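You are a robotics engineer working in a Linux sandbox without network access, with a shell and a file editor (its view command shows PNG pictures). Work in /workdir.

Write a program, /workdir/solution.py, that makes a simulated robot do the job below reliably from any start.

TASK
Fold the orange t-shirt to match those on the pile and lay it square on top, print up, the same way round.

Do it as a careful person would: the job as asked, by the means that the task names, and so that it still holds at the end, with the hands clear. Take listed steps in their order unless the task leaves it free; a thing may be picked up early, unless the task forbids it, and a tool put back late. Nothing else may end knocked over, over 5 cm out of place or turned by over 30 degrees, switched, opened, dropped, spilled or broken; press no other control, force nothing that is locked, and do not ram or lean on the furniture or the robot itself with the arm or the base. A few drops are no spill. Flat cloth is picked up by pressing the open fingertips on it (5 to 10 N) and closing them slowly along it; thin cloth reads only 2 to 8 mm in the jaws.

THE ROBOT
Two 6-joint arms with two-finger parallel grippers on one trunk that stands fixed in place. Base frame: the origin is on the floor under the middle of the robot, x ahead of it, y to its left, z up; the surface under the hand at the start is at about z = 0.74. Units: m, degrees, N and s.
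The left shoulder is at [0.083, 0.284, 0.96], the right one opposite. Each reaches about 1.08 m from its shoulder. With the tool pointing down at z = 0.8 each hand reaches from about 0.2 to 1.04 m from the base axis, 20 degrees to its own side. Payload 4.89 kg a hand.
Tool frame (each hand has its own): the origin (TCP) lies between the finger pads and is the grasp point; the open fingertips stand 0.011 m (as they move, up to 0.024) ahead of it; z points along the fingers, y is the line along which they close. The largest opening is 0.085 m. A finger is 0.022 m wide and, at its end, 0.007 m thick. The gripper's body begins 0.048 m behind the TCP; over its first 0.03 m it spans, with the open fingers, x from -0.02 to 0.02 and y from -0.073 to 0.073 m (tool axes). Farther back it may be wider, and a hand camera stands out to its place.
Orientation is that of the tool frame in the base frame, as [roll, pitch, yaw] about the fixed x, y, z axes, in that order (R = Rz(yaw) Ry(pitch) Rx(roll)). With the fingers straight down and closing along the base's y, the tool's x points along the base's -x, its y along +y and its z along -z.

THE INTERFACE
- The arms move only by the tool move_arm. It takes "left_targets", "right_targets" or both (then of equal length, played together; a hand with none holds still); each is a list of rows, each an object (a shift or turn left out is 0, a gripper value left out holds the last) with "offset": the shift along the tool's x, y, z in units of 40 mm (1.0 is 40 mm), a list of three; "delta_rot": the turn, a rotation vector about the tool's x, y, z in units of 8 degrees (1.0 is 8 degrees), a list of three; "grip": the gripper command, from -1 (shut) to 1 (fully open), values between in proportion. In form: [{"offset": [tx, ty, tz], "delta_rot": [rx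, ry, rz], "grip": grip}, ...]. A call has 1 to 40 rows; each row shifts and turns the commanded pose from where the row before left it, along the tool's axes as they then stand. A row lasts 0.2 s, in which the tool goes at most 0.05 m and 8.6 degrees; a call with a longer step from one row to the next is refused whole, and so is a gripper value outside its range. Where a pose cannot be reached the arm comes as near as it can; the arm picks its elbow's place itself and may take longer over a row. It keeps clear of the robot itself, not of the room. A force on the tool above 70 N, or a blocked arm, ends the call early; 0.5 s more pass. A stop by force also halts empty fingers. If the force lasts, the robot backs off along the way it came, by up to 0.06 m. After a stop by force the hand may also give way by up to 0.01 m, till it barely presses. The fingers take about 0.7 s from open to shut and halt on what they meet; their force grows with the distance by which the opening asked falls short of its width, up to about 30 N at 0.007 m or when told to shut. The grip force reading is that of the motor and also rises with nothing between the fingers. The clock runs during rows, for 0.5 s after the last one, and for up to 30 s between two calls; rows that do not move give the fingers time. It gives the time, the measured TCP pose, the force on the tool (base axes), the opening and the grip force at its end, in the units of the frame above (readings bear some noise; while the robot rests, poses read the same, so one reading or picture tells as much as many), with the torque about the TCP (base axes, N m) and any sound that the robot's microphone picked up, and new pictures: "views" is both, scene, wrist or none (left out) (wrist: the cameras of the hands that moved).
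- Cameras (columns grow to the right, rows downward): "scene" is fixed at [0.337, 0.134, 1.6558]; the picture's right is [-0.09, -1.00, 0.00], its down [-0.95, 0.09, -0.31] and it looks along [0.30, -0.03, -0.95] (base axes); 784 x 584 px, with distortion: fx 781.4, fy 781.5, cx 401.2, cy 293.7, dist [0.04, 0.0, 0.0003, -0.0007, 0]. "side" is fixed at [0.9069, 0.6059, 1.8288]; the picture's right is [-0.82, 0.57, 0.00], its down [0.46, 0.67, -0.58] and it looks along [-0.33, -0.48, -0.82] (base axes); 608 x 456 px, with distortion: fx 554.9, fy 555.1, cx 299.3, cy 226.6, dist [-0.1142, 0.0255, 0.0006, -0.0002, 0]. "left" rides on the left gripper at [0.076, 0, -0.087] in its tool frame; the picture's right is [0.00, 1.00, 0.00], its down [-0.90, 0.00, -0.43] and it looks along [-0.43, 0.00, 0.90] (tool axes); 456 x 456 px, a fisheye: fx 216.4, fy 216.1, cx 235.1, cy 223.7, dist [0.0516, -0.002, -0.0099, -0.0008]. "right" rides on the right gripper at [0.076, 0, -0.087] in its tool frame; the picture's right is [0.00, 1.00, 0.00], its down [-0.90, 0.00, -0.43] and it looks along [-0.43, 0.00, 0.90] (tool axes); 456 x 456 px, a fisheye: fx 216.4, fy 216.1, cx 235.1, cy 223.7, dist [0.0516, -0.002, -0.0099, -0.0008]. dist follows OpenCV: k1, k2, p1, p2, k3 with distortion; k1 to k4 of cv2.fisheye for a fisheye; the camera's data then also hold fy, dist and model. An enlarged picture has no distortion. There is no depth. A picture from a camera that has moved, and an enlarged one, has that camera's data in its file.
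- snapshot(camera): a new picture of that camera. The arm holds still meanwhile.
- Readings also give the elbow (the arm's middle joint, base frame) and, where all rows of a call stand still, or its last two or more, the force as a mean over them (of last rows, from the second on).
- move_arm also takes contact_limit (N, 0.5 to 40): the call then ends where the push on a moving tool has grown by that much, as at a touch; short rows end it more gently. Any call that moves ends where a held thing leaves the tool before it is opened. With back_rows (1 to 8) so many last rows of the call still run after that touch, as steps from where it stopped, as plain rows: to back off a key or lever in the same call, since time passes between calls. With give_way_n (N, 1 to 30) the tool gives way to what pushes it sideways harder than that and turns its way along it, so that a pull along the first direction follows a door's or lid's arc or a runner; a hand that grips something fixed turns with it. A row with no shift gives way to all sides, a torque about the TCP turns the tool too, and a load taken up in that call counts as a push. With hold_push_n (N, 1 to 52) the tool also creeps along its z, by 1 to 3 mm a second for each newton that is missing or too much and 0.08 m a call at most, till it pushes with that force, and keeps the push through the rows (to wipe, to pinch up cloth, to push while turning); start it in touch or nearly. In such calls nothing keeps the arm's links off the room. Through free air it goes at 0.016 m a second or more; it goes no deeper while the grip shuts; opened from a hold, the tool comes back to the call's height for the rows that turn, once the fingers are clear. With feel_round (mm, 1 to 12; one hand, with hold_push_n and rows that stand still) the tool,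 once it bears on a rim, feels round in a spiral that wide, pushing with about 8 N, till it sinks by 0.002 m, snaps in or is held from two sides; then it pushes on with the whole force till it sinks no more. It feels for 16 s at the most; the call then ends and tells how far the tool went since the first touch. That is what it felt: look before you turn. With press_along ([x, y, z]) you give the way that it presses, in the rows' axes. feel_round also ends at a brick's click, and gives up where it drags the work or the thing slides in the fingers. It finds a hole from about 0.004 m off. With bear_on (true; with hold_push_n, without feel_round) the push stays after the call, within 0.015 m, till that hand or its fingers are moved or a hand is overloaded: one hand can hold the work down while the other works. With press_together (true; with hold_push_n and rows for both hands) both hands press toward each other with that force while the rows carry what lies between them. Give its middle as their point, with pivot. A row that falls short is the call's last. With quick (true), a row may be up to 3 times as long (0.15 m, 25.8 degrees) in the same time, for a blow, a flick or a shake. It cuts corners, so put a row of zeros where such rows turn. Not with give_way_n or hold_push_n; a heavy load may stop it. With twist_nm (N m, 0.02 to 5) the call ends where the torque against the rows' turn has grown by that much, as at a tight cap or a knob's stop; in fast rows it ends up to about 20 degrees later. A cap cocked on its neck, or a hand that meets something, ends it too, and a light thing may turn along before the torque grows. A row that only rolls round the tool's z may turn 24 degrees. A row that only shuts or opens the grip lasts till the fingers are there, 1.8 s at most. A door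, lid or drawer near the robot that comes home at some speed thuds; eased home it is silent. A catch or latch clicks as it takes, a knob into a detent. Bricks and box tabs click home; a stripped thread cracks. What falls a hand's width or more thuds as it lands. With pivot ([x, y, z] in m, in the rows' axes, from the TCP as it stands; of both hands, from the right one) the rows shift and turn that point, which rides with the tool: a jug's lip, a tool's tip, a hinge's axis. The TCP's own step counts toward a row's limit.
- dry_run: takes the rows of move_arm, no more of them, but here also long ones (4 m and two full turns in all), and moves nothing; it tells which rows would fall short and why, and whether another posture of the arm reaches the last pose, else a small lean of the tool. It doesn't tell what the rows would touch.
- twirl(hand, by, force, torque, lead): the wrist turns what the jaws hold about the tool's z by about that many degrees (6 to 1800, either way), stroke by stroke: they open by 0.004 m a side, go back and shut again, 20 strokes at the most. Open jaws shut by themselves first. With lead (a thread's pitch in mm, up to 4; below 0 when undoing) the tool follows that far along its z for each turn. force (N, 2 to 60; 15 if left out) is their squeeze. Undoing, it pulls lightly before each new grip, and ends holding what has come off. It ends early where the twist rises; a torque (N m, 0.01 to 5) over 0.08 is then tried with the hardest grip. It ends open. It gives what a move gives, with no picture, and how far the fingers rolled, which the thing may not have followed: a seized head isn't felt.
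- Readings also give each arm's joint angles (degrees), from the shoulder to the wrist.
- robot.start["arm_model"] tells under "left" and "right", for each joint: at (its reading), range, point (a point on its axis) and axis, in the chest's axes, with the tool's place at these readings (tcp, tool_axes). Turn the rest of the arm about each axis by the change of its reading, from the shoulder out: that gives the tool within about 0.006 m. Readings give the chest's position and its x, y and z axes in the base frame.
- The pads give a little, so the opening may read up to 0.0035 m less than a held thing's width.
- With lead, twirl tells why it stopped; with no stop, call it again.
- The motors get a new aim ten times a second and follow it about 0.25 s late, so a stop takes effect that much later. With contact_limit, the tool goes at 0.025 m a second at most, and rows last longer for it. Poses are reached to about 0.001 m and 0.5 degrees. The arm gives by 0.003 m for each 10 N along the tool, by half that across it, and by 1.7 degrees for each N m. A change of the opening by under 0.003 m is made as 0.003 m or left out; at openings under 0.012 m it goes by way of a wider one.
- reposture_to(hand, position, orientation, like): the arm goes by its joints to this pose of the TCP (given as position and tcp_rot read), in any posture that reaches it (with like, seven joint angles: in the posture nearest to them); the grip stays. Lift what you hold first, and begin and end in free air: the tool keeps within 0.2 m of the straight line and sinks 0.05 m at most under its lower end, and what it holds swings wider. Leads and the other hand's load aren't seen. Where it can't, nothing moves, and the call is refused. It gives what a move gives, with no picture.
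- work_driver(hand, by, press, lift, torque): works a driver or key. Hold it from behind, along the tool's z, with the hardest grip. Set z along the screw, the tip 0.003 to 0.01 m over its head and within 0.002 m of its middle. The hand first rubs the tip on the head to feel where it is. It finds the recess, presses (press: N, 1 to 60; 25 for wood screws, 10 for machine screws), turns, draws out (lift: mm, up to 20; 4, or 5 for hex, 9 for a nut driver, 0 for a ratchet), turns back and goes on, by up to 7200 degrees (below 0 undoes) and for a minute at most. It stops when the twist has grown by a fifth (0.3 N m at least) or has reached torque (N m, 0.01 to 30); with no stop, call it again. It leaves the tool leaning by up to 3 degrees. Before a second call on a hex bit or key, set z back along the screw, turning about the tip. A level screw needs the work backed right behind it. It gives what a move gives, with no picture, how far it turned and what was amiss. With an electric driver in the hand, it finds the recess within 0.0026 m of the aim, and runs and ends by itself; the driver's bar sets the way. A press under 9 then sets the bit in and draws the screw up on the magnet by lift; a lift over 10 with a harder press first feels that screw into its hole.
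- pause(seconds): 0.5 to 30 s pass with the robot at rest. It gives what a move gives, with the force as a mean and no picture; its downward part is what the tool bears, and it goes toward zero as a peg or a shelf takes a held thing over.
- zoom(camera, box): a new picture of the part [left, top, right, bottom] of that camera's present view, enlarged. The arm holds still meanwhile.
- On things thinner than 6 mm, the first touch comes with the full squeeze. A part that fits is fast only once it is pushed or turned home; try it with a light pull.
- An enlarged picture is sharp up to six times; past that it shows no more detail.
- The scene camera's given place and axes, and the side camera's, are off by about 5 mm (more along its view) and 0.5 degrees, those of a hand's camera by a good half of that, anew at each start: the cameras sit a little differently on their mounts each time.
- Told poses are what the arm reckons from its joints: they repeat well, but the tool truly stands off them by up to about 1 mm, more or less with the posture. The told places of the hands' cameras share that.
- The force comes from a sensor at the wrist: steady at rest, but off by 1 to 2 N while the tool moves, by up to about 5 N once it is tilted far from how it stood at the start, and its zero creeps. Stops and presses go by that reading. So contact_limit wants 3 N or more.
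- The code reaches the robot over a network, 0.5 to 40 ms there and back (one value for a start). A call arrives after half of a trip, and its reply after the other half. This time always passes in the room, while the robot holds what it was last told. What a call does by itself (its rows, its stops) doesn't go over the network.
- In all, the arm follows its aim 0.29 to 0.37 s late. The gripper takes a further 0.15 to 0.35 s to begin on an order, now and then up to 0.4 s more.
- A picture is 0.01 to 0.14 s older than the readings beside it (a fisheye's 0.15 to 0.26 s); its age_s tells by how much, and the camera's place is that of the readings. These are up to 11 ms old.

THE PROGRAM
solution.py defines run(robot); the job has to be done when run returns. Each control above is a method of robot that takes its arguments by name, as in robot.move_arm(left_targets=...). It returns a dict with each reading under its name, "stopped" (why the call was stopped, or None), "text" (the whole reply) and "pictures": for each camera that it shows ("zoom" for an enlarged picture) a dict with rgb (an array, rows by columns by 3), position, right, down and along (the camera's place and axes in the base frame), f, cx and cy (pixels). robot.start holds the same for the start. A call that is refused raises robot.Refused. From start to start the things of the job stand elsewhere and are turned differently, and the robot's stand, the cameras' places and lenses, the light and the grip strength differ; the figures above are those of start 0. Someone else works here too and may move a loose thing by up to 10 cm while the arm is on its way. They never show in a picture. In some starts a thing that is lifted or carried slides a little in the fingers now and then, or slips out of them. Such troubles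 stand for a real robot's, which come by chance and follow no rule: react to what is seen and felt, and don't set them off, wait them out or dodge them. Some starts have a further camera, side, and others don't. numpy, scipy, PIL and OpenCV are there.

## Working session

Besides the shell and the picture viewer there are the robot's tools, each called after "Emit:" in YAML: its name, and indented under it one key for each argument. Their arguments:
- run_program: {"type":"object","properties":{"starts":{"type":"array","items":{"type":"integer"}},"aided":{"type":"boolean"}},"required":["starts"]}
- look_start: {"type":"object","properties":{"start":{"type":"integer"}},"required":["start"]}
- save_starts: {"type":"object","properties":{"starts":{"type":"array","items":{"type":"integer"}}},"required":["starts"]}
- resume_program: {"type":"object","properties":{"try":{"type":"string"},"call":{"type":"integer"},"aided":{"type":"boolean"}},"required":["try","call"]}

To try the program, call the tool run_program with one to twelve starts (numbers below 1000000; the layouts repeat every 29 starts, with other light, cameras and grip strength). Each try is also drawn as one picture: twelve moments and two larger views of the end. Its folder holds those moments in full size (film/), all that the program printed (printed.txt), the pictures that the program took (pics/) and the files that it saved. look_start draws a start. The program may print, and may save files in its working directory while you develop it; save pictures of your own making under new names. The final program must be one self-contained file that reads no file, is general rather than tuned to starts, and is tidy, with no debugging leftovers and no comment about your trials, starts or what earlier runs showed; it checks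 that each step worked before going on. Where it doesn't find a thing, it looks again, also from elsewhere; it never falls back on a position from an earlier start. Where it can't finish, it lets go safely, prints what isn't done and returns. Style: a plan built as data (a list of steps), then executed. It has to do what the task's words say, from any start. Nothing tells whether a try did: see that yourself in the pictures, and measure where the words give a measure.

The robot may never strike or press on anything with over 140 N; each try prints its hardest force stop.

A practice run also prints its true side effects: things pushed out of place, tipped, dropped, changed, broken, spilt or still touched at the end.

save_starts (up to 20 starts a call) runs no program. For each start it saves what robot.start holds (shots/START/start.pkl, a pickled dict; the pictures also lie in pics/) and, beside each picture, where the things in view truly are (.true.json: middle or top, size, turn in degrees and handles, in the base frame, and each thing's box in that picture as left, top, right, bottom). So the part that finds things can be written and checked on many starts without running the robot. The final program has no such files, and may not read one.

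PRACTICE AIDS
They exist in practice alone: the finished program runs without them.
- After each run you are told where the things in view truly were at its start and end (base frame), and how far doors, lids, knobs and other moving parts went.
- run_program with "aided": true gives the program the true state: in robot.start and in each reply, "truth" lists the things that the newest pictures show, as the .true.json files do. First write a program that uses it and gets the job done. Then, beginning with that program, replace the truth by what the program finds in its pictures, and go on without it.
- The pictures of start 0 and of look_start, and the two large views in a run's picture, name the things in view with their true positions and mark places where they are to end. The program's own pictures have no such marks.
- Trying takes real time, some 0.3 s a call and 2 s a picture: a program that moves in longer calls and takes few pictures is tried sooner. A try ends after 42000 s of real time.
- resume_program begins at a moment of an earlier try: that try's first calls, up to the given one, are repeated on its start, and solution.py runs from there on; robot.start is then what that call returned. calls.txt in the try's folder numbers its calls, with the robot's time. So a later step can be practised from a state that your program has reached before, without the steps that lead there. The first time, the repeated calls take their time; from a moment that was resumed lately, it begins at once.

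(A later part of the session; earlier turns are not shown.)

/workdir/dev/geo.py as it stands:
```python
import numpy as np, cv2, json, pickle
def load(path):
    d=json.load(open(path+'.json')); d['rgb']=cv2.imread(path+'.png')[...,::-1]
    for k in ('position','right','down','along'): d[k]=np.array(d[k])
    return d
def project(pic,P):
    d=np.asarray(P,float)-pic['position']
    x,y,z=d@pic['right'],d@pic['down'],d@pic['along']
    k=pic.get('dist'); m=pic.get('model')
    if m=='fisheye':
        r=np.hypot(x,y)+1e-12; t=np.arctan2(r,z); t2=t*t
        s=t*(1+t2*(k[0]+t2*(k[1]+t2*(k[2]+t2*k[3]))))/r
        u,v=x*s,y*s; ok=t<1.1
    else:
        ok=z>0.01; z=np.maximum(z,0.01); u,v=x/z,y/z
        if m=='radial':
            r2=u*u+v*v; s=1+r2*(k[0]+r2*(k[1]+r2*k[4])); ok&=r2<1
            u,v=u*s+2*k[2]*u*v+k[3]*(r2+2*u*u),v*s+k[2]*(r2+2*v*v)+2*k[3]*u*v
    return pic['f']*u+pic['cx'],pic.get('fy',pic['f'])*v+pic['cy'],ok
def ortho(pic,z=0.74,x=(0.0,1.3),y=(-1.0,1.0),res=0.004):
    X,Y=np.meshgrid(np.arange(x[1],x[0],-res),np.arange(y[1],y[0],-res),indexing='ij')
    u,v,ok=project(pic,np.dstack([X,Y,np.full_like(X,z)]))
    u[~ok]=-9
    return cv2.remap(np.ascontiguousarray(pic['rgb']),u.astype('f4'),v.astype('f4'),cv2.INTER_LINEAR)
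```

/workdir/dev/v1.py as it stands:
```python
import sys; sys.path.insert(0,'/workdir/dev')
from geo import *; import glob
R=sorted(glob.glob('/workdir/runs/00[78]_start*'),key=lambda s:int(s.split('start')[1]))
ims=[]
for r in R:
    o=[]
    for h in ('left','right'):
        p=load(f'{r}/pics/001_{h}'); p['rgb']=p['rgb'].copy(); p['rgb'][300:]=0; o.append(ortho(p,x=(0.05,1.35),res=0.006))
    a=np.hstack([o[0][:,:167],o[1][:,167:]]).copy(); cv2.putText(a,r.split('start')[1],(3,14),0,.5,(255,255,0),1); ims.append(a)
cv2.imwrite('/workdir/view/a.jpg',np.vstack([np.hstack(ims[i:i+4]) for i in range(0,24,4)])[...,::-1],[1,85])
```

```bash
cd /workdir; cat src/c_job.py; cat src/v1.py; cat src/z_dev.py
```

```text
# ---------------------------------------------------------------- the job

SIZE_TOLERANCE = 0.025


class Job:
    """What is known of the table, the pile and the shirt."""

    def __init__(self, robot):
        self.robot = robot
        self.arms = Arms(robot)
        self.table = None       # its least and greatest (x, y)
        self.pile = None
        self.work = None        # the frame in which the shirt is to be folded
        self.shirt = None       # the frame in which it was last seen
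        self.spot = None        # its middle
        self.first_tip = None   # a bite chosen for the next start from a tip
        self.pile_hand, self.free_hand = HANDS

    def look(self, hand, xy, height):
        """A picture from one hand's camera, with the other hand out of the way."""
        self.arms.move({hand: viewing(hand, xy, height), OTHER[hand]: parked(OTHER[hand]), "pace": 2},
                       {hand: Goal()})
        return self.picture(hand)

    def picture(self, hand):
        return self.robot.snapshot(camera=hand)["pictures"][hand]

    def cloth(self, picture, xy, z=TABLE_Z + 0.004):
        """The loose shirt in a picture."""
        plane = Map(picture, xy, 0.45, z)
        patch = Patch(plane, ~plane.cover(self.pile.corners(0.012), self.pile.top))
        self.spot = patch.middle
        return patch

    def see(self, xy, height=0.52, z=TABLE_Z + 0.004):
        return self.cloth(self.look(self.free_hand, xy, height), xy, z)

    def see_pile(self, near, top):
        self.pile = measure_pile(self.look(self.pile_hand, near.origin, 0.42), near, top)


def held(frame, span, v, z, yaws, **more):
    """A leg with the fingertips of both hands level, `span` apart across a frame."""
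    return {**{hand: holding(hand, frame.at(SIDE[hand] * span / 2, v), z, pointing_down(yaws[hand]))
               for hand in HANDS}, **more}


def pull_taut(arms, frame, most):
    """Draw the hands apart until the cloth between them is taut. Gives the span to keep."""
    def apart(by):
        return {hand: arms.shifted(hand, np.append(SIDE[hand] * by / 2 * frame.across, 0)) for hand in HANDS}

    def span():
        return np.linalg.norm(arms.tip("left") - arms.tip("right"))

    arms.move(apart(most - span()), contact_limit=3)
    arms.check_grip(HANDS)
    return span() - 0.008


def arc(hand, start, end, yaw, land, points=8):
    """The goals that carry a pinched edge over a fold, to `land` above the table."""
    goals = []
    for part in np.linspace(0, 1, points + 1)[1:]:
        way = (1 - np.cos(np.pi * part)) / 2
        rise = 0.45 * np.sin(np.pi * part) + 0.55 * (1 - abs(2 * way - 1))
        z = TABLE_Z + part * land + 0.85 * rise * np.linalg.norm(end - start) / 2
        goals.append(holding(hand, start + way * (end - start), z, pointing_down(yaw)))
    return goals


def choose_work_frame(table, pile, free_hand):
    """Where the flat shirt lies on the table, clear of the pile and best within reach.

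    Its collar points the other way than those on the pile, as it is turned over at the end.
    """
    rows = ((0, 0.1), (0.12, 0.27), (0.27, 0.27), (0.42, 0.27), (HEM[1], HEM[0]))
    u, v = np.array([(u, v) for v, half in rows for u in np.linspace(-half, half, 5)]
                    + [(0.31 * SIDE[free_hand], 0.16)]).T
    necks = np.dstack(np.meshgrid(np.arange(0.25, 1, 0.01), np.arange(-0.45, 0.45, 0.01))).reshape(-1, 1, 2)
    straight = 0 if pile.frame.along[0] < 0 else 180
    best, least = None, np.inf
    for turn in range(-20, 21, 5):
        frame = Frame(np.zeros(2), straight + turn)
        points = necks + frame.at(u, v)
        off_table = np.maximum(table[0] - points, points - table[1]).max(axis=(1, 2))
        cost = 40 * np.maximum(off_table + 0.025, 0) + 10 * np.maximum(off_table + 0.08, 0) ** 2
        cost += 20 * np.maximum(0.08 - pile.distance(points).min(axis=1), 0) + 0.002 * abs(turn)
        for hand in HANDS:
            bites = necks + frame.at(SIDE[hand] * np.array([0.08, 0.08, 0]), np.array([0, HEM[1], 0.16]))
            reach = np.linalg.norm(bites - arm_base(hand)[:2], axis=2)
            cost += np.sum(12 * (reach - np.clip(reach, 0.42, 0.86)) ** 2 + 0.5 * (reach - 0.65) ** 2, axis=1)
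        if cost.min() < least:
            best, least = Frame(necks[cost.argmin(), 0], frame.angle), cost.min()
    return best


def survey(job):
    """Find the pile, the table and the loose shirt, and choose where to work."""
    job.arms.move({hand: Goal(np.array([0.55, SIDE[hand] * 0.35, 1.3]), pointing_down(0), FULL_OPENING)
                   for hand in HANDS}, {"left": Goal()})
    pictures = {hand: job.picture(hand) for hand in HANDS}
    gear, top = locate_pile(list(pictures.values()))
    job.pile_hand, job.free_hand = HANDS if gear.origin[1] > 0 else HANDS[::-1]
    job.see_pile(gear, top)
    job.cloth(pictures[job.free_hand], np.array([0.65, 0]))
    job.table = find_table(pictures.values(), (gear.origin + job.spot) / 2)
    job.table[1, 0] = min(job.table[1, 0], job.table[0, 0] + 0.75)
    job.work = choose_work_frame(job.table, job.pile, job.free_hand)


def take_tip(job):
    """Pinch the tip that sticks out farthest."""
    hand = job.free_hand
    if job.first_tip is None:
        cloth = job.see(job.spot, 0.45)
        offsets = cloth.points - cloth.middle
        tip, inward = cloth.tip(np.linalg.norm(offsets, axis=1) + 0.2 * SIDE[hand] * offsets[:, 1])
        job.first_tip = Bite(tip + 0.014 * inward, inward)
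    bite, job.first_tip = job.first_tip, None
    pinch(job.arms, {hand: bite})


def take_opposite_tip(job):
    """Hang the shirt from the held tip, trail it onto the table and pinch its far end."""
    arms, hand, other = job.arms, job.free_hand, job.pile_hand
    down = pointing_down(closing_yaw(hand, job.work.across))

    def over(u, z):
        return {hand: holding(hand, job.work.at(SIDE[hand] * u, 0.16), z, down)}

    landing = job.work.at(-SIDE[hand] * 0.15, 0.16)
    arms.move({hand: arms.raised(hand, 0.2)}, over(-0.18, 1.39), {hand: Goal(), "rows": 2})
    arms.move(over(-0.16, 1.33), over(0.07, 1.15), over(0.31, 0.92),)
    arms.check_grip([hand])
    arms.move({other: viewing(other, landing, 0.36), "pace": 2}, {other: Goal()})
    cloth = job.cloth(job.picture(other), landing)
    tip, inward = cloth.tip(np.linalg.norm(cloth.points - arms.tip(hand)[:2], axis=1))
    pinch(arms, {other: Bite(tip + 0.014 * inward, inward)})


def spread(job):
    """Stretch the shirt between its two tips and draw it down onto the table, shoulders first."""
    arms, work = job.arms, job.work
    yaws = {hand: closing_yaw(hand, work.across) for hand in HANDS}
    arms.move({job.pile_hand: arms.raised(job.pile_hand, 0.1)}, held(work, 0.45, 0.03, 1.13, yaws))
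    span = pull_taut(arms, work, DIAGONAL + 0.02)
    arms.move(held(work, span, 0.03, 1.08, yaws), held(work, span, 0.33, 0.82, yaws),
              held(work, span - 0.015, 0.41, 0.755, yaws))
    arms.check_grip(HANDS)
    let_go(arms, HANDS)
    cloth = job.see(work.at(0, 0.25))
    fits = []
    for sleeve_side in (1, -1):
        skew = np.degrees(np.arctan2(HEM[1] - CUFF_TOP[1], HEM[0] + CUFF_TOP[0]))
        turned = Frame(np.zeros(2), work.angle + sleeve_side * np.sign(work.along[0]) * -skew)
        middle = turned.at(sleeve_side * (CUFF_TOP[0] - HEM[0]) / 2, (CUFF_TOP[1] + HEM[1]) / 2)
        fits.append(cloth.fit(Frame(work.at(0, 0.41) - middle, turned.angle), UPPER_EDGE))
    job.shirt, misfit = min(fits, key=lambda fit: fit[1])
    job.seen = cloth
    if misfit > 0.012:
        raise Setback("the shirt's shoulders don't lie open")


def shake_out(job):
    """Lift the shirt by its shoulders and throw it out flat."""
    arms, work, shirt = job.arms, job.work, job.shirt
    bites = {}
    for hand in HANDS:
        seam = unit(shirt.at(SIDE[hand] * SHOULDER[0], SHOULDER[1]) - shirt.at(SIDE[hand] * NECK[0], NECK[1]))
        inward = unit(shirt.along - seam * (seam @ shirt.along))
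        edge = job.seen.edge(shirt.at(SIDE[hand] * 0.135, 0.039), -inward)
        if edge is None:
            raise Setback("a shoulder isn't to be seen")
        bites[hand] = Bite(edge + 0.013 * inward, shirt.along)
    yaws = pinch(arms, bites)
    yaws = {hand: yaw + (work.angle - shirt.angle + 180) % 360 - 180 for hand, yaw in yaws.items()}
    arms.move({hand: arms.raised(hand, 0.12) for hand in HANDS}, held(work, 0.23, 0.24, 1.26, yaws))
    span = pull_taut(arms, work, 0.33)
    far = next((v for v in np.arange(0.5, 0.3, -0.01) if all(held(work, span, v, 1.2, yaws).values())), 0.3)
    arms.move(held(work, span, far - 0.25, 1.26, yaws),
              held(work, span, far, 1.2, yaws, pace=3), held(work, span, far, 1.09, yaws, pace=3),
              held(work, span, 0.26, 0.88, yaws, pace=2.3), held(work, span - 0.01, 0.055, 0.755, yaws, pace=1.3))
    arms.check_grip(HANDS)
    let_go(arms, HANDS)
    job.seen = cloth = job.see(work.at(0, 0.23))
    job.shirt, misfit = cloth.fit(work, BODY_EDGE)
    if misfit > 0.009:
        raise Setback("the shirt doesn't lie flat")
    if cloth.print_area > 0.002:
        raise Setback("the shirt lies with its print up")


def fold_sides(job):
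    """Draw each sleeve over to the middle, so that its side of the shirt folds in behind it."""
    arms, shirt = job.arms, job.shirt
    bites, ends = {}, {}
    for hand in HANDS:
        side = SIDE[hand]
        u = max(side * np.array(job.seen.sides(shirt, 0.17))) - 0.015
        bites[hand] = Bite(shirt.at(side * u, 0.17), shirt.across)
        ends[hand] = shirt.at(side * (job.pile.width + 0.03 - u), 0.17)
    yaws = pinch(arms, bites)
    for hand in HANDS:
        legs = [{hand: goal} for goal in arc(hand, bites[hand].point, ends[hand], yaws[hand], 0.014)]
        arms.move(*legs)
        arms.check_grip([hand])
        arms.move({hand: Goal(opening=0.035)}, {hand: arms.raised(hand, 0.09)},
                  {hand: arms.shifted(hand, np.append(SIDE[hand] * 0.24 * shirt.across, 0.14)), "pace": 2})
    job.seen = cloth = job.see(shirt.at(0, 0.23), z=TABLE_Z + 0.008)
    vs = np.linspace(0.07, 0.42, 8)
    sides = np.array([cloth.sides(shirt, v) for v in vs])
    slope, offset = np.polyfit(vs, sides.mean(axis=1), 1)
    job.shirt = Frame(shirt.at(offset, 0), heading(shirt.along + slope * shirt.across))
    if np.max(np.abs(np.ptp(sides, axis=1) - job.pile.width)) > 0.04:
        raise Setback("the sides aren't folded in evenly")


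def fold_hem(job):
    """Lay the hem over onto the shoulders."""
    arms, shirt, cloth = job.arms, job.shirt, job.seen
    collar = np.mean([cloth.ends(shirt, u)[0] for u in (-0.06, -0.05, 0.05, 0.06)])
    bites, ends = {}, {}
    for hand in HANDS:
        u = SIDE[hand] * (max(SIDE[hand] * np.array(cloth.sides(shirt, collar + 0.43))) - 0.025)
        point = shirt.at(u, cloth.ends(shirt, u)[1] - 0.015)
        outward = unit(point - arm_base(hand)[:2])
        bites[hand] = Bite(point, shirt.along, 0.04, 0.002, (np.array([-outward[1], outward[0]]),))
        ends[hand] = shirt.at(SIDE[hand] * abs(u), collar + 0.04)
    yaws = pinch(arms, bites)
    arcs = [arc(hand, bites[hand].point, ends[hand], yaws[hand], 0.022) for hand in HANDS]
    arms.move(*[dict(zip(HANDS, goals)) for goals in zip(*arcs)])
    arms.check_grip(HANDS)
    let_go(arms, HANDS)


def take_bundle(job):
    """Pinch all the layers at the two corners of the collar end."""
    shirt = job.shirt
    job.see_pile(job.pile.frame, job.pile.top)
    cloth = job.see(shirt.at(0, 0.12), 0.4, TABLE_Z + 0.012)
    right, left = np.median([cloth.sides(shirt, v) for v in np.linspace(0.06, 0.19, 5)], axis=0)
    collar, fold = np.median([cloth.ends(shirt, u) for u in np.linspace(-0.06, 0.06, 7)], axis=0)
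    if max(abs(left - right - job.pile.width), abs(fold - collar - job.pile.length)) > SIZE_TOLERANCE:
        raise Setback("the folded shirt isn't the size of those on the pile")
    job.shirt = shirt = Frame(shirt.at((left + right) / 2, collar), shirt.angle)
    job.span, job.length = left - right - 0.056, fold - collar
    bites = {}
    for hand in HANDS:
        u = SIDE[hand] * job.span / 2
        bites[hand] = Bite(shirt.at(u, cloth.ends(shirt, u)[0] + 0.02), shirt.along, 0.06, 0.003)
    job.yaws = deep_pinch(job.arms, bites)


def stack(job):
    """Turn the folded shirt over like a page, carry it to the pile and lay it on top."""
    arms, shirt, pile, span = job.arms, job.shirt, job.pile, job.span
    hanging = job.length - 0.02
    turn = (pile.frame.angle - shirt.angle) % 360 - 180
    yaws = {hand: yaw + turn for hand, yaw in job.yaws.items()}
    top, fold = pile.top + 0.01, pile.length / 2
    arms.move(held(shirt, span, 0.08, 0.89, job.yaws), held(shirt, span, 0.2, 0.99, job.yaws),
              held(shirt, span, 0.22, top + hanging + 0.04, job.yaws))
    arms.move(held(pile.frame, span, fold + 0.005, top + hanging + 0.04, yaws), {"left": Goal()})
    arms.check_grip(HANDS)
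    arms.move(held(pile.frame, span, fold + 0.005, top + hanging, yaws),
              held(pile.frame, span, 0.03, top + 0.135, yaws),
              held(pile.frame, span, -0.05, top + 0.075, yaws),
              held(pile.frame, span, 0.02 - fold, top + 0.018, yaws))
    let_go(arms, HANDS, 0.06)


def check_stack(job):
    """See that the shirt lies square on the pile with its print up."""
    job.look(job.pile_hand, job.pile.frame.origin, 0.42)
    job.arms.park()


class Step(NamedTuple):
    name: str
    act: Callable
    resume: str     # the step to go on from when this one fails


PLAN = [
    Step("survey the table", survey, "survey the table"),
    Step("take a tip", take_tip, "take a tip"),
    Step("take the opposite tip", take_opposite_tip, "take a tip"),
    Step("spread the shirt", spread, "take a tip"),
    Step("shake it out", shake_out, "take a tip"),
    Step("fold the sides in", fold_sides, "take a tip"),
    Step("fold the hem up", fold_hem, "take a tip"),
    Step("take the folded shirt", take_bundle, "take a tip"),
    Step("lay it on the pile", stack, "take a tip"),
    Step("check the pile", check_stack, "take a tip"),
]
MAX_SETBACKS = 8


def put_down(job):
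    """Lay down whatever is held, on the free part of the table, and take the hands away."""
    arms = job.arms
    holders = [hand for hand in HANDS if arms.opening(hand) < 0.02]
    if holders:
        let_go(arms, holders)
    arms.park()


def run(robot):
    job = Job(robot)
    names = [step.name for step in PLAN]
    index = setbacks = 0
    while index < len(PLAN):
        step = PLAN[index]
        try:
            step.act(job)
            index += 1
        except Setback as setback:
            print(f"Couldn't {step.name}: {setback}.")
            put_down(job)
            setbacks += 1
            if setbacks > MAX_SETBACKS:
                print("Not done: " + ", ".join(names[index:]) + ".")
                return
            index = names.index(setback.resume or step.resume)
    print("The shirt is folded and lies on the pile.")


DEEP='a'
def deep_pinch(arms,bites):
    if DEEP=='a': return pinch(arms,bites)
    log('     deep',DEEP,{h:_r(b.point) for h,b in bites.items()})
    G={h:bite_goal(h,b) for h,b in bites.items()}; yaws={h:closing_yaw(h,b.line) for h,b in bites.items()}
    if DEEP=='b':
        def g(h,w,dz=0.0):
            b=bites[h]; inner=b.point+0.022*b.line; tilt=np.interp(w,[0.02,0.06],[6,8]); R=leaned(G[h].rotation,tilt,b.line)
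            p=np.append(inner-w/2*b.line,0)-R.apply([0,0,fingertip(w)]); p[2]=TABLE_Z-0.002+lowest_part(R,w)+dz
            return Goal(p,R,w)
        arms.move({**{h:g(h,0.06,0.11) for h in HANDS},'pace':2})
        arms.move({h:g(h,0.06,0.025) for h in HANDS},{h:g(h,0.06) for h in HANDS},{h:Goal() for h in HANDS})
        arms.move(*[{h:g(h,w) for h in HANDS} for w in (0.05,0.04,0.03,0.02)])
        arms.move({h:arms.shifted(h,[0,0,0.003])._replace(opening=0) for h in HANDS},{h:Goal(opening=0) for h in HANDS})
    if DEEP=='c':
        up=lambda d:{h:g._replace(position=g.position+[0,0,d]) for h,g in G.items()}
        arms.move({**up(0.11),'pace':2}); arms.move(up(0.03),up(0.012))
        arms.move({'rows':3,**{h:Goal() for h in HANDS}},*[{h:Goal(opening=w) for h in HANDS} for w in (0.045,0.03,0.015,0)],hold_push_n=10)
        arms.aim.update({h:arms.aim[h]._replace(position=arms.measured(h).position) for h in HANDS})
    arms.check_grip(HANDS)
    return yaws


# ---- development only
import time as _t, pickle as _pk
_LOG=open('log.txt','w'); _T0=_t.time(); _N=[0,0]
def log(*a): print(*a,file=_LOG,flush=True)
def _r(x,n=3): return np.round(np.asarray(x,float),n).tolist()
class _Rob:
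    def __init__(s,r): s.r=r; s.start=r.start; s.Refused=r.Refused; s.t=0; s.near=False
    def __getattr__(s,k):
        f=getattr(s.r,k)
        def g(**kw):
            if k=='move_arm' and V.get('views') and _STEP[0] not in ('survey','check_stack') and s.near: kw['views']='both' if _STEP[0] in V['views'] else 'scene'
            d=f(**kw); _N[0]+=1
            if k=='move_arm':
                s.near=any(d[h+'_gripper_width']<.07 for h in HANDS)
                if kw.get('views') and _STEP[0] in V.get('side',()) and 'side' in s.start['pictures']: s.r.snapshot(camera='side'); _N[0]+=1
            if k=='move_arm':
                s.t=d['time']; hs=[h for h in HANDS if h+'_targets' in kw]
                log(f"#{_N[0]} [{_t.time()-_T0:.0f}] t={d['time']:.1f} n={len(kw[hs[0]+'_targets'])}",*[f"{h[0].upper()} {_r(d[h+'_position'])} F{_r(d[h+'_wrist_force'],0)} w{d[h+'_gripper_width']*1e3:.1f}/{d[h+'_grasp_force']:.0f}" for h in hs],(d['stopped'] or '')[:70])
                for x in d['text'].split('\n'):
                    if x and not x.startswith(('left','right','chest','time','stopped','done','truth')): log('     >',x[:200])
            else: log(f'#{_N[0]} {k} {kw}')
            for t in d.get('truth') or []:
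                if t['name']=='orange t-shirt' and k=='snapshot': log('     tee',t['own_corners'],t['neck'],t['top_z'])
            return d
        return g
_MAPS=[]
def _save(plane,name,pts=(),mask=None):
    im=(plane.rgb*(0.45+0.55*plane.seen[...,None])).astype('u1').copy()
    if mask is not None: cv2.drawContours(im,cv2.findContours(mask.astype('u1'),cv2.RETR_LIST,cv2.CHAIN_APPROX_NONE)[0],-1,(255,255,0),1)
    for P,c in pts:
        for p in np.reshape(P,(-1,2)): cv2.circle(im,tuple(int(round(x)) for x in ((p-plane.corner)/plane.cell)[::-1]),1 if len(np.reshape(P,(-1,2)))>4 else 3,c,-1)
    im=np.ascontiguousarray(im[::-1,::-1]); cv2.imwrite(name,im[...,::-1])
_cloth=Job.cloth
def _c(self,*a,**k):
    p=_cloth(self,*a,**k); p.name=f'm{_N[0]:03d}_{_STEP[0]}.png'; p.pts=[]; _MAPS[:]=[p]; _save(p.plane,p.name); log('     area %.4f print %.4f'%(p.area,p.print_area),_r(p.middle)); return p
Job.cloth=_c
_fit=Patch.fit
def _f(self,guess,edge,*a,**k):
    fr,m=_fit(self,guess,edge,*a,**k); log('     fit',_r(guess.origin),round(guess.angle),'->',_r(fr.origin),round(fr.angle,1),'misfit %.4f'%m)
    if hasattr(self,'pts') and m<getattr(self,'best',9): self.best=m; self.pts=[(fr.at(*edge),(0,255,0))]; _save(self.plane,self.name,self.pts)
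    return fr,m
Patch.fit=_f
_pinch=pinch
def pinch(arms,bites,*a,**k):
    log('     bites',{h:(_r(b.point),round(heading(b.line))) for h,b in bites.items()})
    if _MAPS: p=_MAPS[0]; p.pts+=[(b.point,(0,255,255)) for b in bites.values()]; _save(p.plane,p.name,p.pts)
    return _pinch(arms,bites,*a,**k)
_STEP=['']; V={}
def _wrap(f):
    def g(job):
        _STEP[0]=f.__name__; log('==',f.__name__); _N[1]+=1
        if job.robot.t>V.get('tmax',400) or f.__name__==V.get('stop'): raise SystemExit
        try: f(job)
        except Setback as e:
            log('SETBACK',f.__name__,e,e.resume)
            if not any(x in str(e) for x in V.get('lenient',())): raise
        if f.__name__=='survey': log('     work',_r(job.work.origin),job.work.angle,'table',_r(job.table),'pile',_r(job.pile.frame.origin),round(job.pile.frame.angle),_r([job.pile.width,job.pile.length,job.pile.top]))
    return g
_run=run
def run(robot):
    global MAX_SETBACKS
    V.update(KEYS.get(str(round(float(robot.start['pictures']['scene']['position'][0]),4)),KEYS.get('*',{}))); log('variant',V)
    MAX_SETBACKS=V.get('setbacks',MAX_SETBACKS); globals().update({k:v for k,v in V.items() if k.isupper()})
    PLAN[:]=[s._replace(act=_wrap(globals()[V.get(s.act.__name__,s.act.__name__)])) for s in PLAN]
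    try: _run(_Rob(robot))
    except SystemExit: log('cut')
    except Exception:
        import traceback; log(traceback.format_exc()); print('CRASH')
```

```bash
cd /workdir; cat dev/maps.py; cat dev/go.py; cat dev/build.py; ls runs/009_start5 runs/009_start5/pics | head -80; cat runs/009_start5/log.txt | cut -c1-220 | head -120
```

```text
"""maps.py ROUND [cols] [size] [starts..]: the maps of each try in a row"""
import sys,glob,cv2,numpy as np,os
R=sys.argv[1]; cols=int(sys.argv[2]); S=int(sys.argv[3]); rows=[]; pat=os.environ.get('PAT','m*.png'); crop=int(os.environ.get('CROP',45))
ds=[glob.glob(f'/workdir/runs/{R}_start{n}')[0] for n in sys.argv[4:]] or sorted(glob.glob(f'/workdir/runs/{R}_start*'),key=lambda s:int(s.split('start')[1]))
ims=[]
for d in ds:
    F=sorted(sum([glob.glob(d+'/'+p) for p in pat.split(',')],[])); F=[f for f in F if 'survey' not in f]; row=[]
    for f in F[:cols if not os.environ.get('FLOW') else None]:
        im=cv2.imread(f); im=cv2.resize(im[crop:-crop or None,crop:-crop or None],(S,S),interpolation=cv2.INTER_AREA if S<360 else cv2.INTER_CUBIC); cv2.putText(im,d.split('start')[1]+' '+os.path.basename(f)[1:-4],(2,12),0,.42,(0,255,255),1); row.append(im)
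    ims+=row if os.environ.get('FLOW') else row+[np.zeros((S,S,3),'u1')]*(cols-len(row))
ims+=[ims[0]*0]*(-len(ims)%cols)
cv2.imwrite('/workdir/view/a.jpg',np.vstack([np.hstack(ims[i:i+cols]) for i in range(0,len(ims),cols)]),[1,85])
"""go.py 'variant' start[:paramset] ... : whole program in the emulator"""
import sys,os; sys.path.insert(0,'/workdir/dev'); os.environ['OMP_NUM_THREADS']='1'
import numpy as np, cv2, emu, build, shutil, io, contextlib
P=[dict(B=1e-5,mu=0.3,mut=0.35),dict(B=6e-6,mu=0.45,mut=0.5,drag=2.5),dict(B=2e-5,mu=0.5,mut=0.6)]
def job(a):
    n,k=(list(map(int,a.split(':')))+[0])[:2]; d=f'/tmp/e/{n}_{k}'; shutil.rmtree(d,True); os.makedirs(d); os.chdir(d)
    V=eval(sys.argv[1]); r=emu.Robot(n,aided=True,params=P[k],heap=20); g={}; o=io.StringIO()
    with contextlib.redirect_stdout(o):
        exec(build.source({'*':V},V.get('extra',())),g); g['run'](r)
    X=r.c.pts()[:,:2]-r.pl[-1]['centre'][:2]; L=X@emu.Rz(r.pl[-1]['yaw'])[:2,:2]; r.frame('end'); r.sheet(d+'/film.jpg',6)
    return f'{a} awake {r.awake:.0f} t {r.t:.0f} box {np.r_[L.min(0),L.max(0)].round(3)}\n'+o.getvalue()
if __name__=='__main__':
    import multiprocessing as mp
    with mp.Pool(2) as p:
        for x in p.imap(job,sys.argv[2:]): print(x,flush=True)
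"""build.py OUT 'dict of start->variant' [extra files]"""
import sys,pickle,os
def source(variants,extra=()):
    K={}
    for n,v in variants.items():
        if n=='*': K[n]=v; continue
        st=pickle.load(open(f'/workdir/shots/{n}/start.pkl','rb')); k=str(round(float(st['pictures']['scene']['position'][0]),4)); assert k not in K; K[k]={**variants.get('*',{}),**v}
    return ''.join(open(f'/workdir/src/{f}.py').read() for f in ('a_motion','b_sight','c_job',*extra,'z_dev'))+f'KEYS={K!r}\n'
if __name__=='__main__': open('/workdir/solution.py','w').write(source(eval(sys.argv[1]),sys.argv[2:]))
runs/009_start5:
calls.txt
film
film.png
log.txt
m005_survey.png
m007_take_tip.png
m015_take_opposite_tip.png
m029_spread.png
m032_take_tip.png
m040_take_opposite_tip.png
m054_spread.png
m070_shake_out.png
pics
printed.txt
solution.py

runs/009_start5/pics:
000_left.json
000_left.png
000_right.json
000_right.png
000_scene.json
000_scene.png
000_side.json
000_side.png
002_left.json
002_left.png
003_right.json
003_right.png
005_right.json
005_right.png
008_left.json
008_left.png
010_scene.json
010_scene.png
011_scene.json
011_scene.png
012_scene.json
012_scene.png
013_scene.json
013_scene.png
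014_scene.json
014_scene.png
015_scene.json
015_scene.png
016_right.json
016_right.png
017_scene.json
017_scene.png
018_scene.json
018_scene.png
019_scene.json
019_scene.png
020_scene.json
020_scene.png
021_side.json
021_side.png
022_scene.json
022_scene.png
023_side.json
023_side.png
024_scene.json
024_scene.png
025_side.json
025_side.png
026_scene.json
026_scene.png
027_side.json
027_side.png
028_scene.json
028_scene.png
029_side.json
029_side.png
030_left.json
030_left.png
034_left.json
034_left.png
036_scene.json
036_scene.png
variant {'setbacks': 1, 'tmax': 110, 'SIZE_TOLERANCE': 0.2, 'lenient': ('flat', 'evenly', 'open'), 'views': ('fold_sides', 'fold_hem', 'take_bundle', 'stack'), 'side': ('shake_out', 'stack', 'spread'), 'DEEP': 'b'}
== survey
#1 [5] t=2.1 n=7 L [0.55, 0.35, 1.3] F[0.0, -0.0, 0.0] w85.3/0 R [0.55, -0.35, 1.3] F[0.0, 0.0, 0.0] w85.3/0 
#2 snapshot {'camera': 'left'}
     tee [[0.529, -0.057, 0.746], [0.548, -0.006, 0.742], [0.595, -0.057, 0.741], [0.555, 0.119, 0.747]] [0.613, 0.019, 0.742] 0.82
#3 snapshot {'camera': 'right'}
     tee [[0.529, -0.057, 0.746], [0.548, -0.006, 0.742], [0.595, -0.057, 0.741], [0.555, 0.119, 0.747]] [0.613, 0.019, 0.742] 0.82
#4 [14] t=4.2 n=4 L [0.45, 0.519, 1.149] F[1.0, -1.0, 0.0] w85.3/0 R [0.69, -0.283, 1.072] F[0.0, 0.0, -0.0] w85.3/0 
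#5 snapshot {'camera': 'right'}
     tee [[0.529, -0.057, 0.746], [0.548, -0.006, 0.742], [0.595, -0.057, 0.741], [0.555, 0.119, 0.747]] [0.613, 0.019, 0.742] 0.82
     area 0.0370 print 0.0006 [0.582, -0.023]
     work [0.44, 0.25] -15 table [[0.354, -0.685], [1.104, 0.695]] pile [0.615, -0.288] 196 [0.22, 0.242, 0.785]
== take_tip
#6 [23] t=7.1 n=8 L [0.658, -0.022, 1.103] F[0.0, -0.0, 0.0] w85.3/0 R [0.45, -0.52, 1.15] F[0.0, 0.0, 0.0] w85.3/0 
#7 snapshot {'camera': 'left'}
     tee [[0.529, -0.057, 0.746], [0.548, -0.006, 0.742], [0.595, -0.057, 0.741], [0.555, 0.119, 0.747]] [0.613, 0.019, 0.742] 0.82
     area 0.0342 print 0.0007 [0.579, -0.023]
     bites {'left': ([0.553, 0.103], -83)}
#8 [29] t=8.6 n=3 L [0.553, 0.103, 0.874] F[0.0, 0.0, 0.0] w35.7/0 
#9 [128] t=11.4 n=6 L [0.553, 0.102, 0.766] F[-0.0, -3.0, 11.0] w11.1/1 
#10 [201] t=13.0 n=2 L [0.553, 0.102, 0.767] F[0.0, -2.0, 6.0] w3.6/6 
== take_opposite_tip
#11 [294] t=15.4 n=9 L [0.549, 0.076, 1.144] F[1.0, 1.0, -1.0] w2.7/5 
#12 [356] t=17.7 n=8 L [0.544, 0.038, 1.414] F[1.0, -0.0, -0.0] w3.2/5 
#13 [502] t=22.4 n=16 L [0.675, 0.507, 0.944] F[0.0, -1.0, 0.0] w2.7/5 
#14 [592] t=24.7 n=8 R [0.632, 0.064, 1.014] F[0.0, 0.0, 0.0] w85.3/0 
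#15 snapshot {'camera': 'right'}
     tee [[0.623, 0.327, 0.741], [0.504, 0.145, 0.742], [0.58, 0.157, 0.741], [0.677, 0.507, 0.926]] [0.669, 0.354, 0.749] 0.936
     area 0.0603 print 0.0024 [0.607, 0.302]
     bites {'right': ([0.552, 0.102], 81)}
#16 [659] t=26.4 n=2 R [0.552, 0.102, 0.872] F[1.0, 1.0, 1.0] w34.9/0 
#17 [892] t=28.9 n=5 R [0.553, 0.103, 0.768] F[-0.0, 3.0, 11.0] w12.0/2 
#18 [1046] t=30.8 n=2 R [0.553, 0.103, 0.768] F[0.0, 2.0, 8.0] w4.0/23 
== spread
#20 [1250] t=34.3 n=10 L [0.528, 0.461, 1.154] F[-0.0, -1.0, -0.0] w2.7/5 R [0.412, 0.025, 1.155] F[1.0, 1.0, -0.0] w3.6/24 
#22 [1358] t=36.5 n=2 L [0.536, 0.49, 1.153] F[-0.0, -3.0, -0.0] w3.2/6 R [0.404, -0.005, 1.154] F[1.0, 2.0, 0.0] w3.6/24 stopped in row 2 (left hand): the force on the tool changed by as much
#24 [1516] t=40.0 n=14 L [0.901, 0.381, 0.781] F[-0.0, -1.0, 0.0] w3.2/5 R [0.772, -0.093, 0.78] F[0.0, 2.0, 1.0] w3.6/24 
#26 [1588] t=42.0 n=3 L [0.9, 0.382, 0.871] F[0.0, 0.0, 0.0] w34.9/0 R [0.772, -0.093, 0.869] F[0.0, -0.0, 0.0] w34.9/0 
#28 [1596] t=44.2 n=8 L [0.756, 0.184, 1.173] F[-0.0, -0.0, 0.0] w85.3/0 R [0.449, -0.52, 1.15] F[2.0, 0.0, 0.0] w85.3/0 
#29 snapshot {'camera': 'left'}
     tee [[0.6, 0.155, 0.742], [0.709, -0.112, 0.746], [0.599, -0.005, 0.743], [0.9, 0.381, 0.747]] [0.696, 0.251, 0.742] 0.779
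     area 0.0889 print 0.0000 [0.755, 0.12]
     fit [0.621, 0.352] -53 -> [0.681, 0.267] -41.1 misfit 0.0103
     fit [0.546, 0.072] 23 -> [0.608, 0.111] 2.4 misfit 0.0098
== shake_out
SETBACK shake_out a shoulder isn't to be seen None
#30 [1604] t=47.2 n=6 L [0.449, 0.52, 1.148] F[0.0, -0.0, -0.0] w85.3/0 R [0.449, -0.52, 1.152] F[1.0, 0.0, -0.0] w85.3/0 
== take_tip
#31 [1609] t=49.3 n=7 L [0.815, 0.127, 1.107] F[0.0, 0.0, -0.0] w85.3/0 R [0.451, -0.52, 1.149] F[0.0, -0.0, 0.0] w85.3/0 
#32 snapshot {'camera': 'left'}
     tee [[0.6, 0.155, 0.742], [0.709, -0.112, 0.746], [0.599, -0.005, 0.743], [0.9, 0.381, 0.747]] [0.696, 0.251, 0.742] 0.779
     area 0.0881 print 0.0000 [0.757, 0.121]
     bites {'left': ([0.898, 0.367], -109)}
#33 [1616] t=51.5 n=4 L [0.899, 0.368, 0.874] F[-0.0, -0.0, -0.0] w35.3/0 
#34 [1681] t=53.8 n=5 L [0.899, 0.367, 0.768] F[-2.0, -2.0, 10.0] w13.7/2 
#35 [1740] t=55.4 n=2 L [0.898, 0.367, 0.768] F[-1.0, -2.0, 8.0] w4.8/3 
== take_opposite_tip
#36 [1847] t=58.2 n=11 L [0.744, 0.226, 1.155] F[0.0, -0.0, -1.0] w2.3/24 
#37 [1925] t=60.9 n=10 L [0.541, 0.037, 1.411] F[0.0, -0.0, -0.0] w2.3/24 
#38 [2041] t=64.7 n=16 L [0.675, 0.51, 0.945] F[0.0, -1.0, 0.0] w2.3/24 
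#39 [2116] t=67.0 n=8 R [0.632, 0.063, 1.012] F[0.0, 0.0, -0.0] w85.3/0 
#40 snapshot {'camera': 'right'}
     tee [[0.625, 0.339, 0.741], [0.546, 0.06, 0.745], [0.575, 0.181, 0.741], [0.673, 0.511, 0.925]] [0.651, 0.394, 0.743] 0.934
     area 0.0704 print 0.0000 [0.621, 0.282]
     bites {'right': ([0.553, 0.068], 62)}
#41 [2178] t=68.8 n=2 R [0.553, 0.067, 0.873] F[0.0, 0.0, 1.0] w34.9/0 
#42 [2271] t=71.3 n=5 R [0.553, 0.069, 0.766] F[1.0, 2.0, 7.0] w11.1/0 
#43 [2311] t=72.4 n=2 R [0.553, 0.068, 0.766] F[1.0, 1.0, 3.0] w3.2/6 
== spread
#45 [2412] t=75.0 n=10 L [0.527, 0.458, 1.153] F[1.0, -0.0, -1.0] w2.3/23 R [0.41, 0.026, 1.154] F[0.0, 0.0, -0.0] w2.7/5 
#47 [2526] t=78.5 n=2 L [0.543, 0.518, 1.155] F[-0.0, -2.0, -0.0] w2.3/24 R [0.394, -0.034, 1.154] F[1.0, 2.0, 0.0] w3.2/6 stopped in row 2 (right hand): the force on the tool changed by as muc
#49 [2694] t=82.8 n=14 L [0.906, 0.41, 0.779] F[0.0, -1.0, 0.0] w2.3/24 R [0.764, -0.123, 0.779] F[0.0, 1.0, 0.0] w2.7/6 
#51 [2761] t=85.5 n=3 L [0.906, 0.409, 0.868] F[0.0, 0.0, -0.0] w35.7/0 R [0.765, -0.122, 0.868] F[0.0, 1.0, 0.0] w34.9/0 
#53 [2770] t=88.7 n=8 L [0.758, 0.186, 1.174] F[1.0, -0.0, -0.0] w85.3/0 R [0.448, -0.518, 1.15] F[1.0, 0.0, 0.0] w85.3/0 
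#54 snapshot {'camera': 'left'}
     tee [[0.624, 0.17, 0.756], [0.768, -0.121, 0.749], [0.536, 0.106, 0.752], [0.906, 0.411, 0.766]] [0.691, 0.339, 0.742] 0.776
     area 0.1014 print 0.0000 [0.744, 0.184]
     fit [0.621, 0.352] -53 -> [0.693, 0.348] -56.5 misfit 0.0054
     fit [0.546, 0.072] 23 -> [0.553, 0.087] -0.2 misfit 0.0100
== shake_out
     bites {'left': ([0.828, 0.379], -56), 'right': ([0.615, 0.233], -56)}
#55 [2778] t=92.1 n=9 L [0.828, 0.377, 0.875] F[0.0, -0.0, -0.0] w34.9/0 R [0.615, 0.232, 0.873] F[2.0, 0.0, 0.0] w35.3/0 
#57 [2888] t=95.7 n=6 L [0.83, 0.378, 0.766] F[0.0, -1.0, 6.0] w12.0/1 R [0.616, 0.232, 0.766] F[1.0, 1.0, 6.0] w11.1/2 
#59 [2964] t=97.3 n=2 L [0.829, 0.379, 0.766] F[-0.0, 0.0, 4.0] w4.0/4 R [0.615, 0.232, 0.767] F[2.0, 1.0, 3.0] w4.0/7 
#61 [3104] t=101.2 n=12 L [0.702, 0.3, 1.283] F[0.0, -0.0, -1.0] w3.6/4 R [0.64, 0.074, 1.284] F[0.0, 1.0, -0.0] w3.6/8 
#63 [3166] t=103.2 n=2 L [0.708, 0.323, 1.283] F[-0.0, -2.0, -0.0] w3.6/4 R [0.634, 0.051, 1.284] F[1.0, 3.0, -0.0] w3.6/8 stopped in row 2 (left hand): the force on the tool changed by as much
#65 [3298] t=107.1 n=11 L [0.528, 0.363, 0.78] F[0.0, -1.0, -0.0] w3.6/4 R [0.462, 0.107, 0.779] F[0.0, 1.0, 0.0] w3.6/8 
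#67 [3350] t=109.8 n=3 L [0.528, 0.363, 0.87] F[-0.0, -0.0, 0.0] w35.7/0 R [0.46, 0.108, 0.868] F[0.0, -1.0, 0.0] w34.9/0 
#69 [3359] t=113.1 n=9 L [0.738, 0.189, 1.172] F[0.0, -0.0, -0.0] w85.3/0 R [0.45, -0.52, 1.154] F[0.0, 0.0, 1.0] w85.3/0 
#70 snapshot {'camera': 'left'}
     tee [[0.738, 0.308, 0.742], [0.706, 0.009, 0.742], [0.491, -0.029, 0.751], [0.614, 0.454, 0.753]] [0.456, 0.24, 0.742] 0.776
     area 0.1271 print 0.0000 [0.626, 0.191]
     fit [0.44, 0.25] -15 -> [0.46, 0.243] -16.3 misfit 0.0103
SETBACK shake_out the shirt doesn't lie flat None
== fold_sides
cut
```

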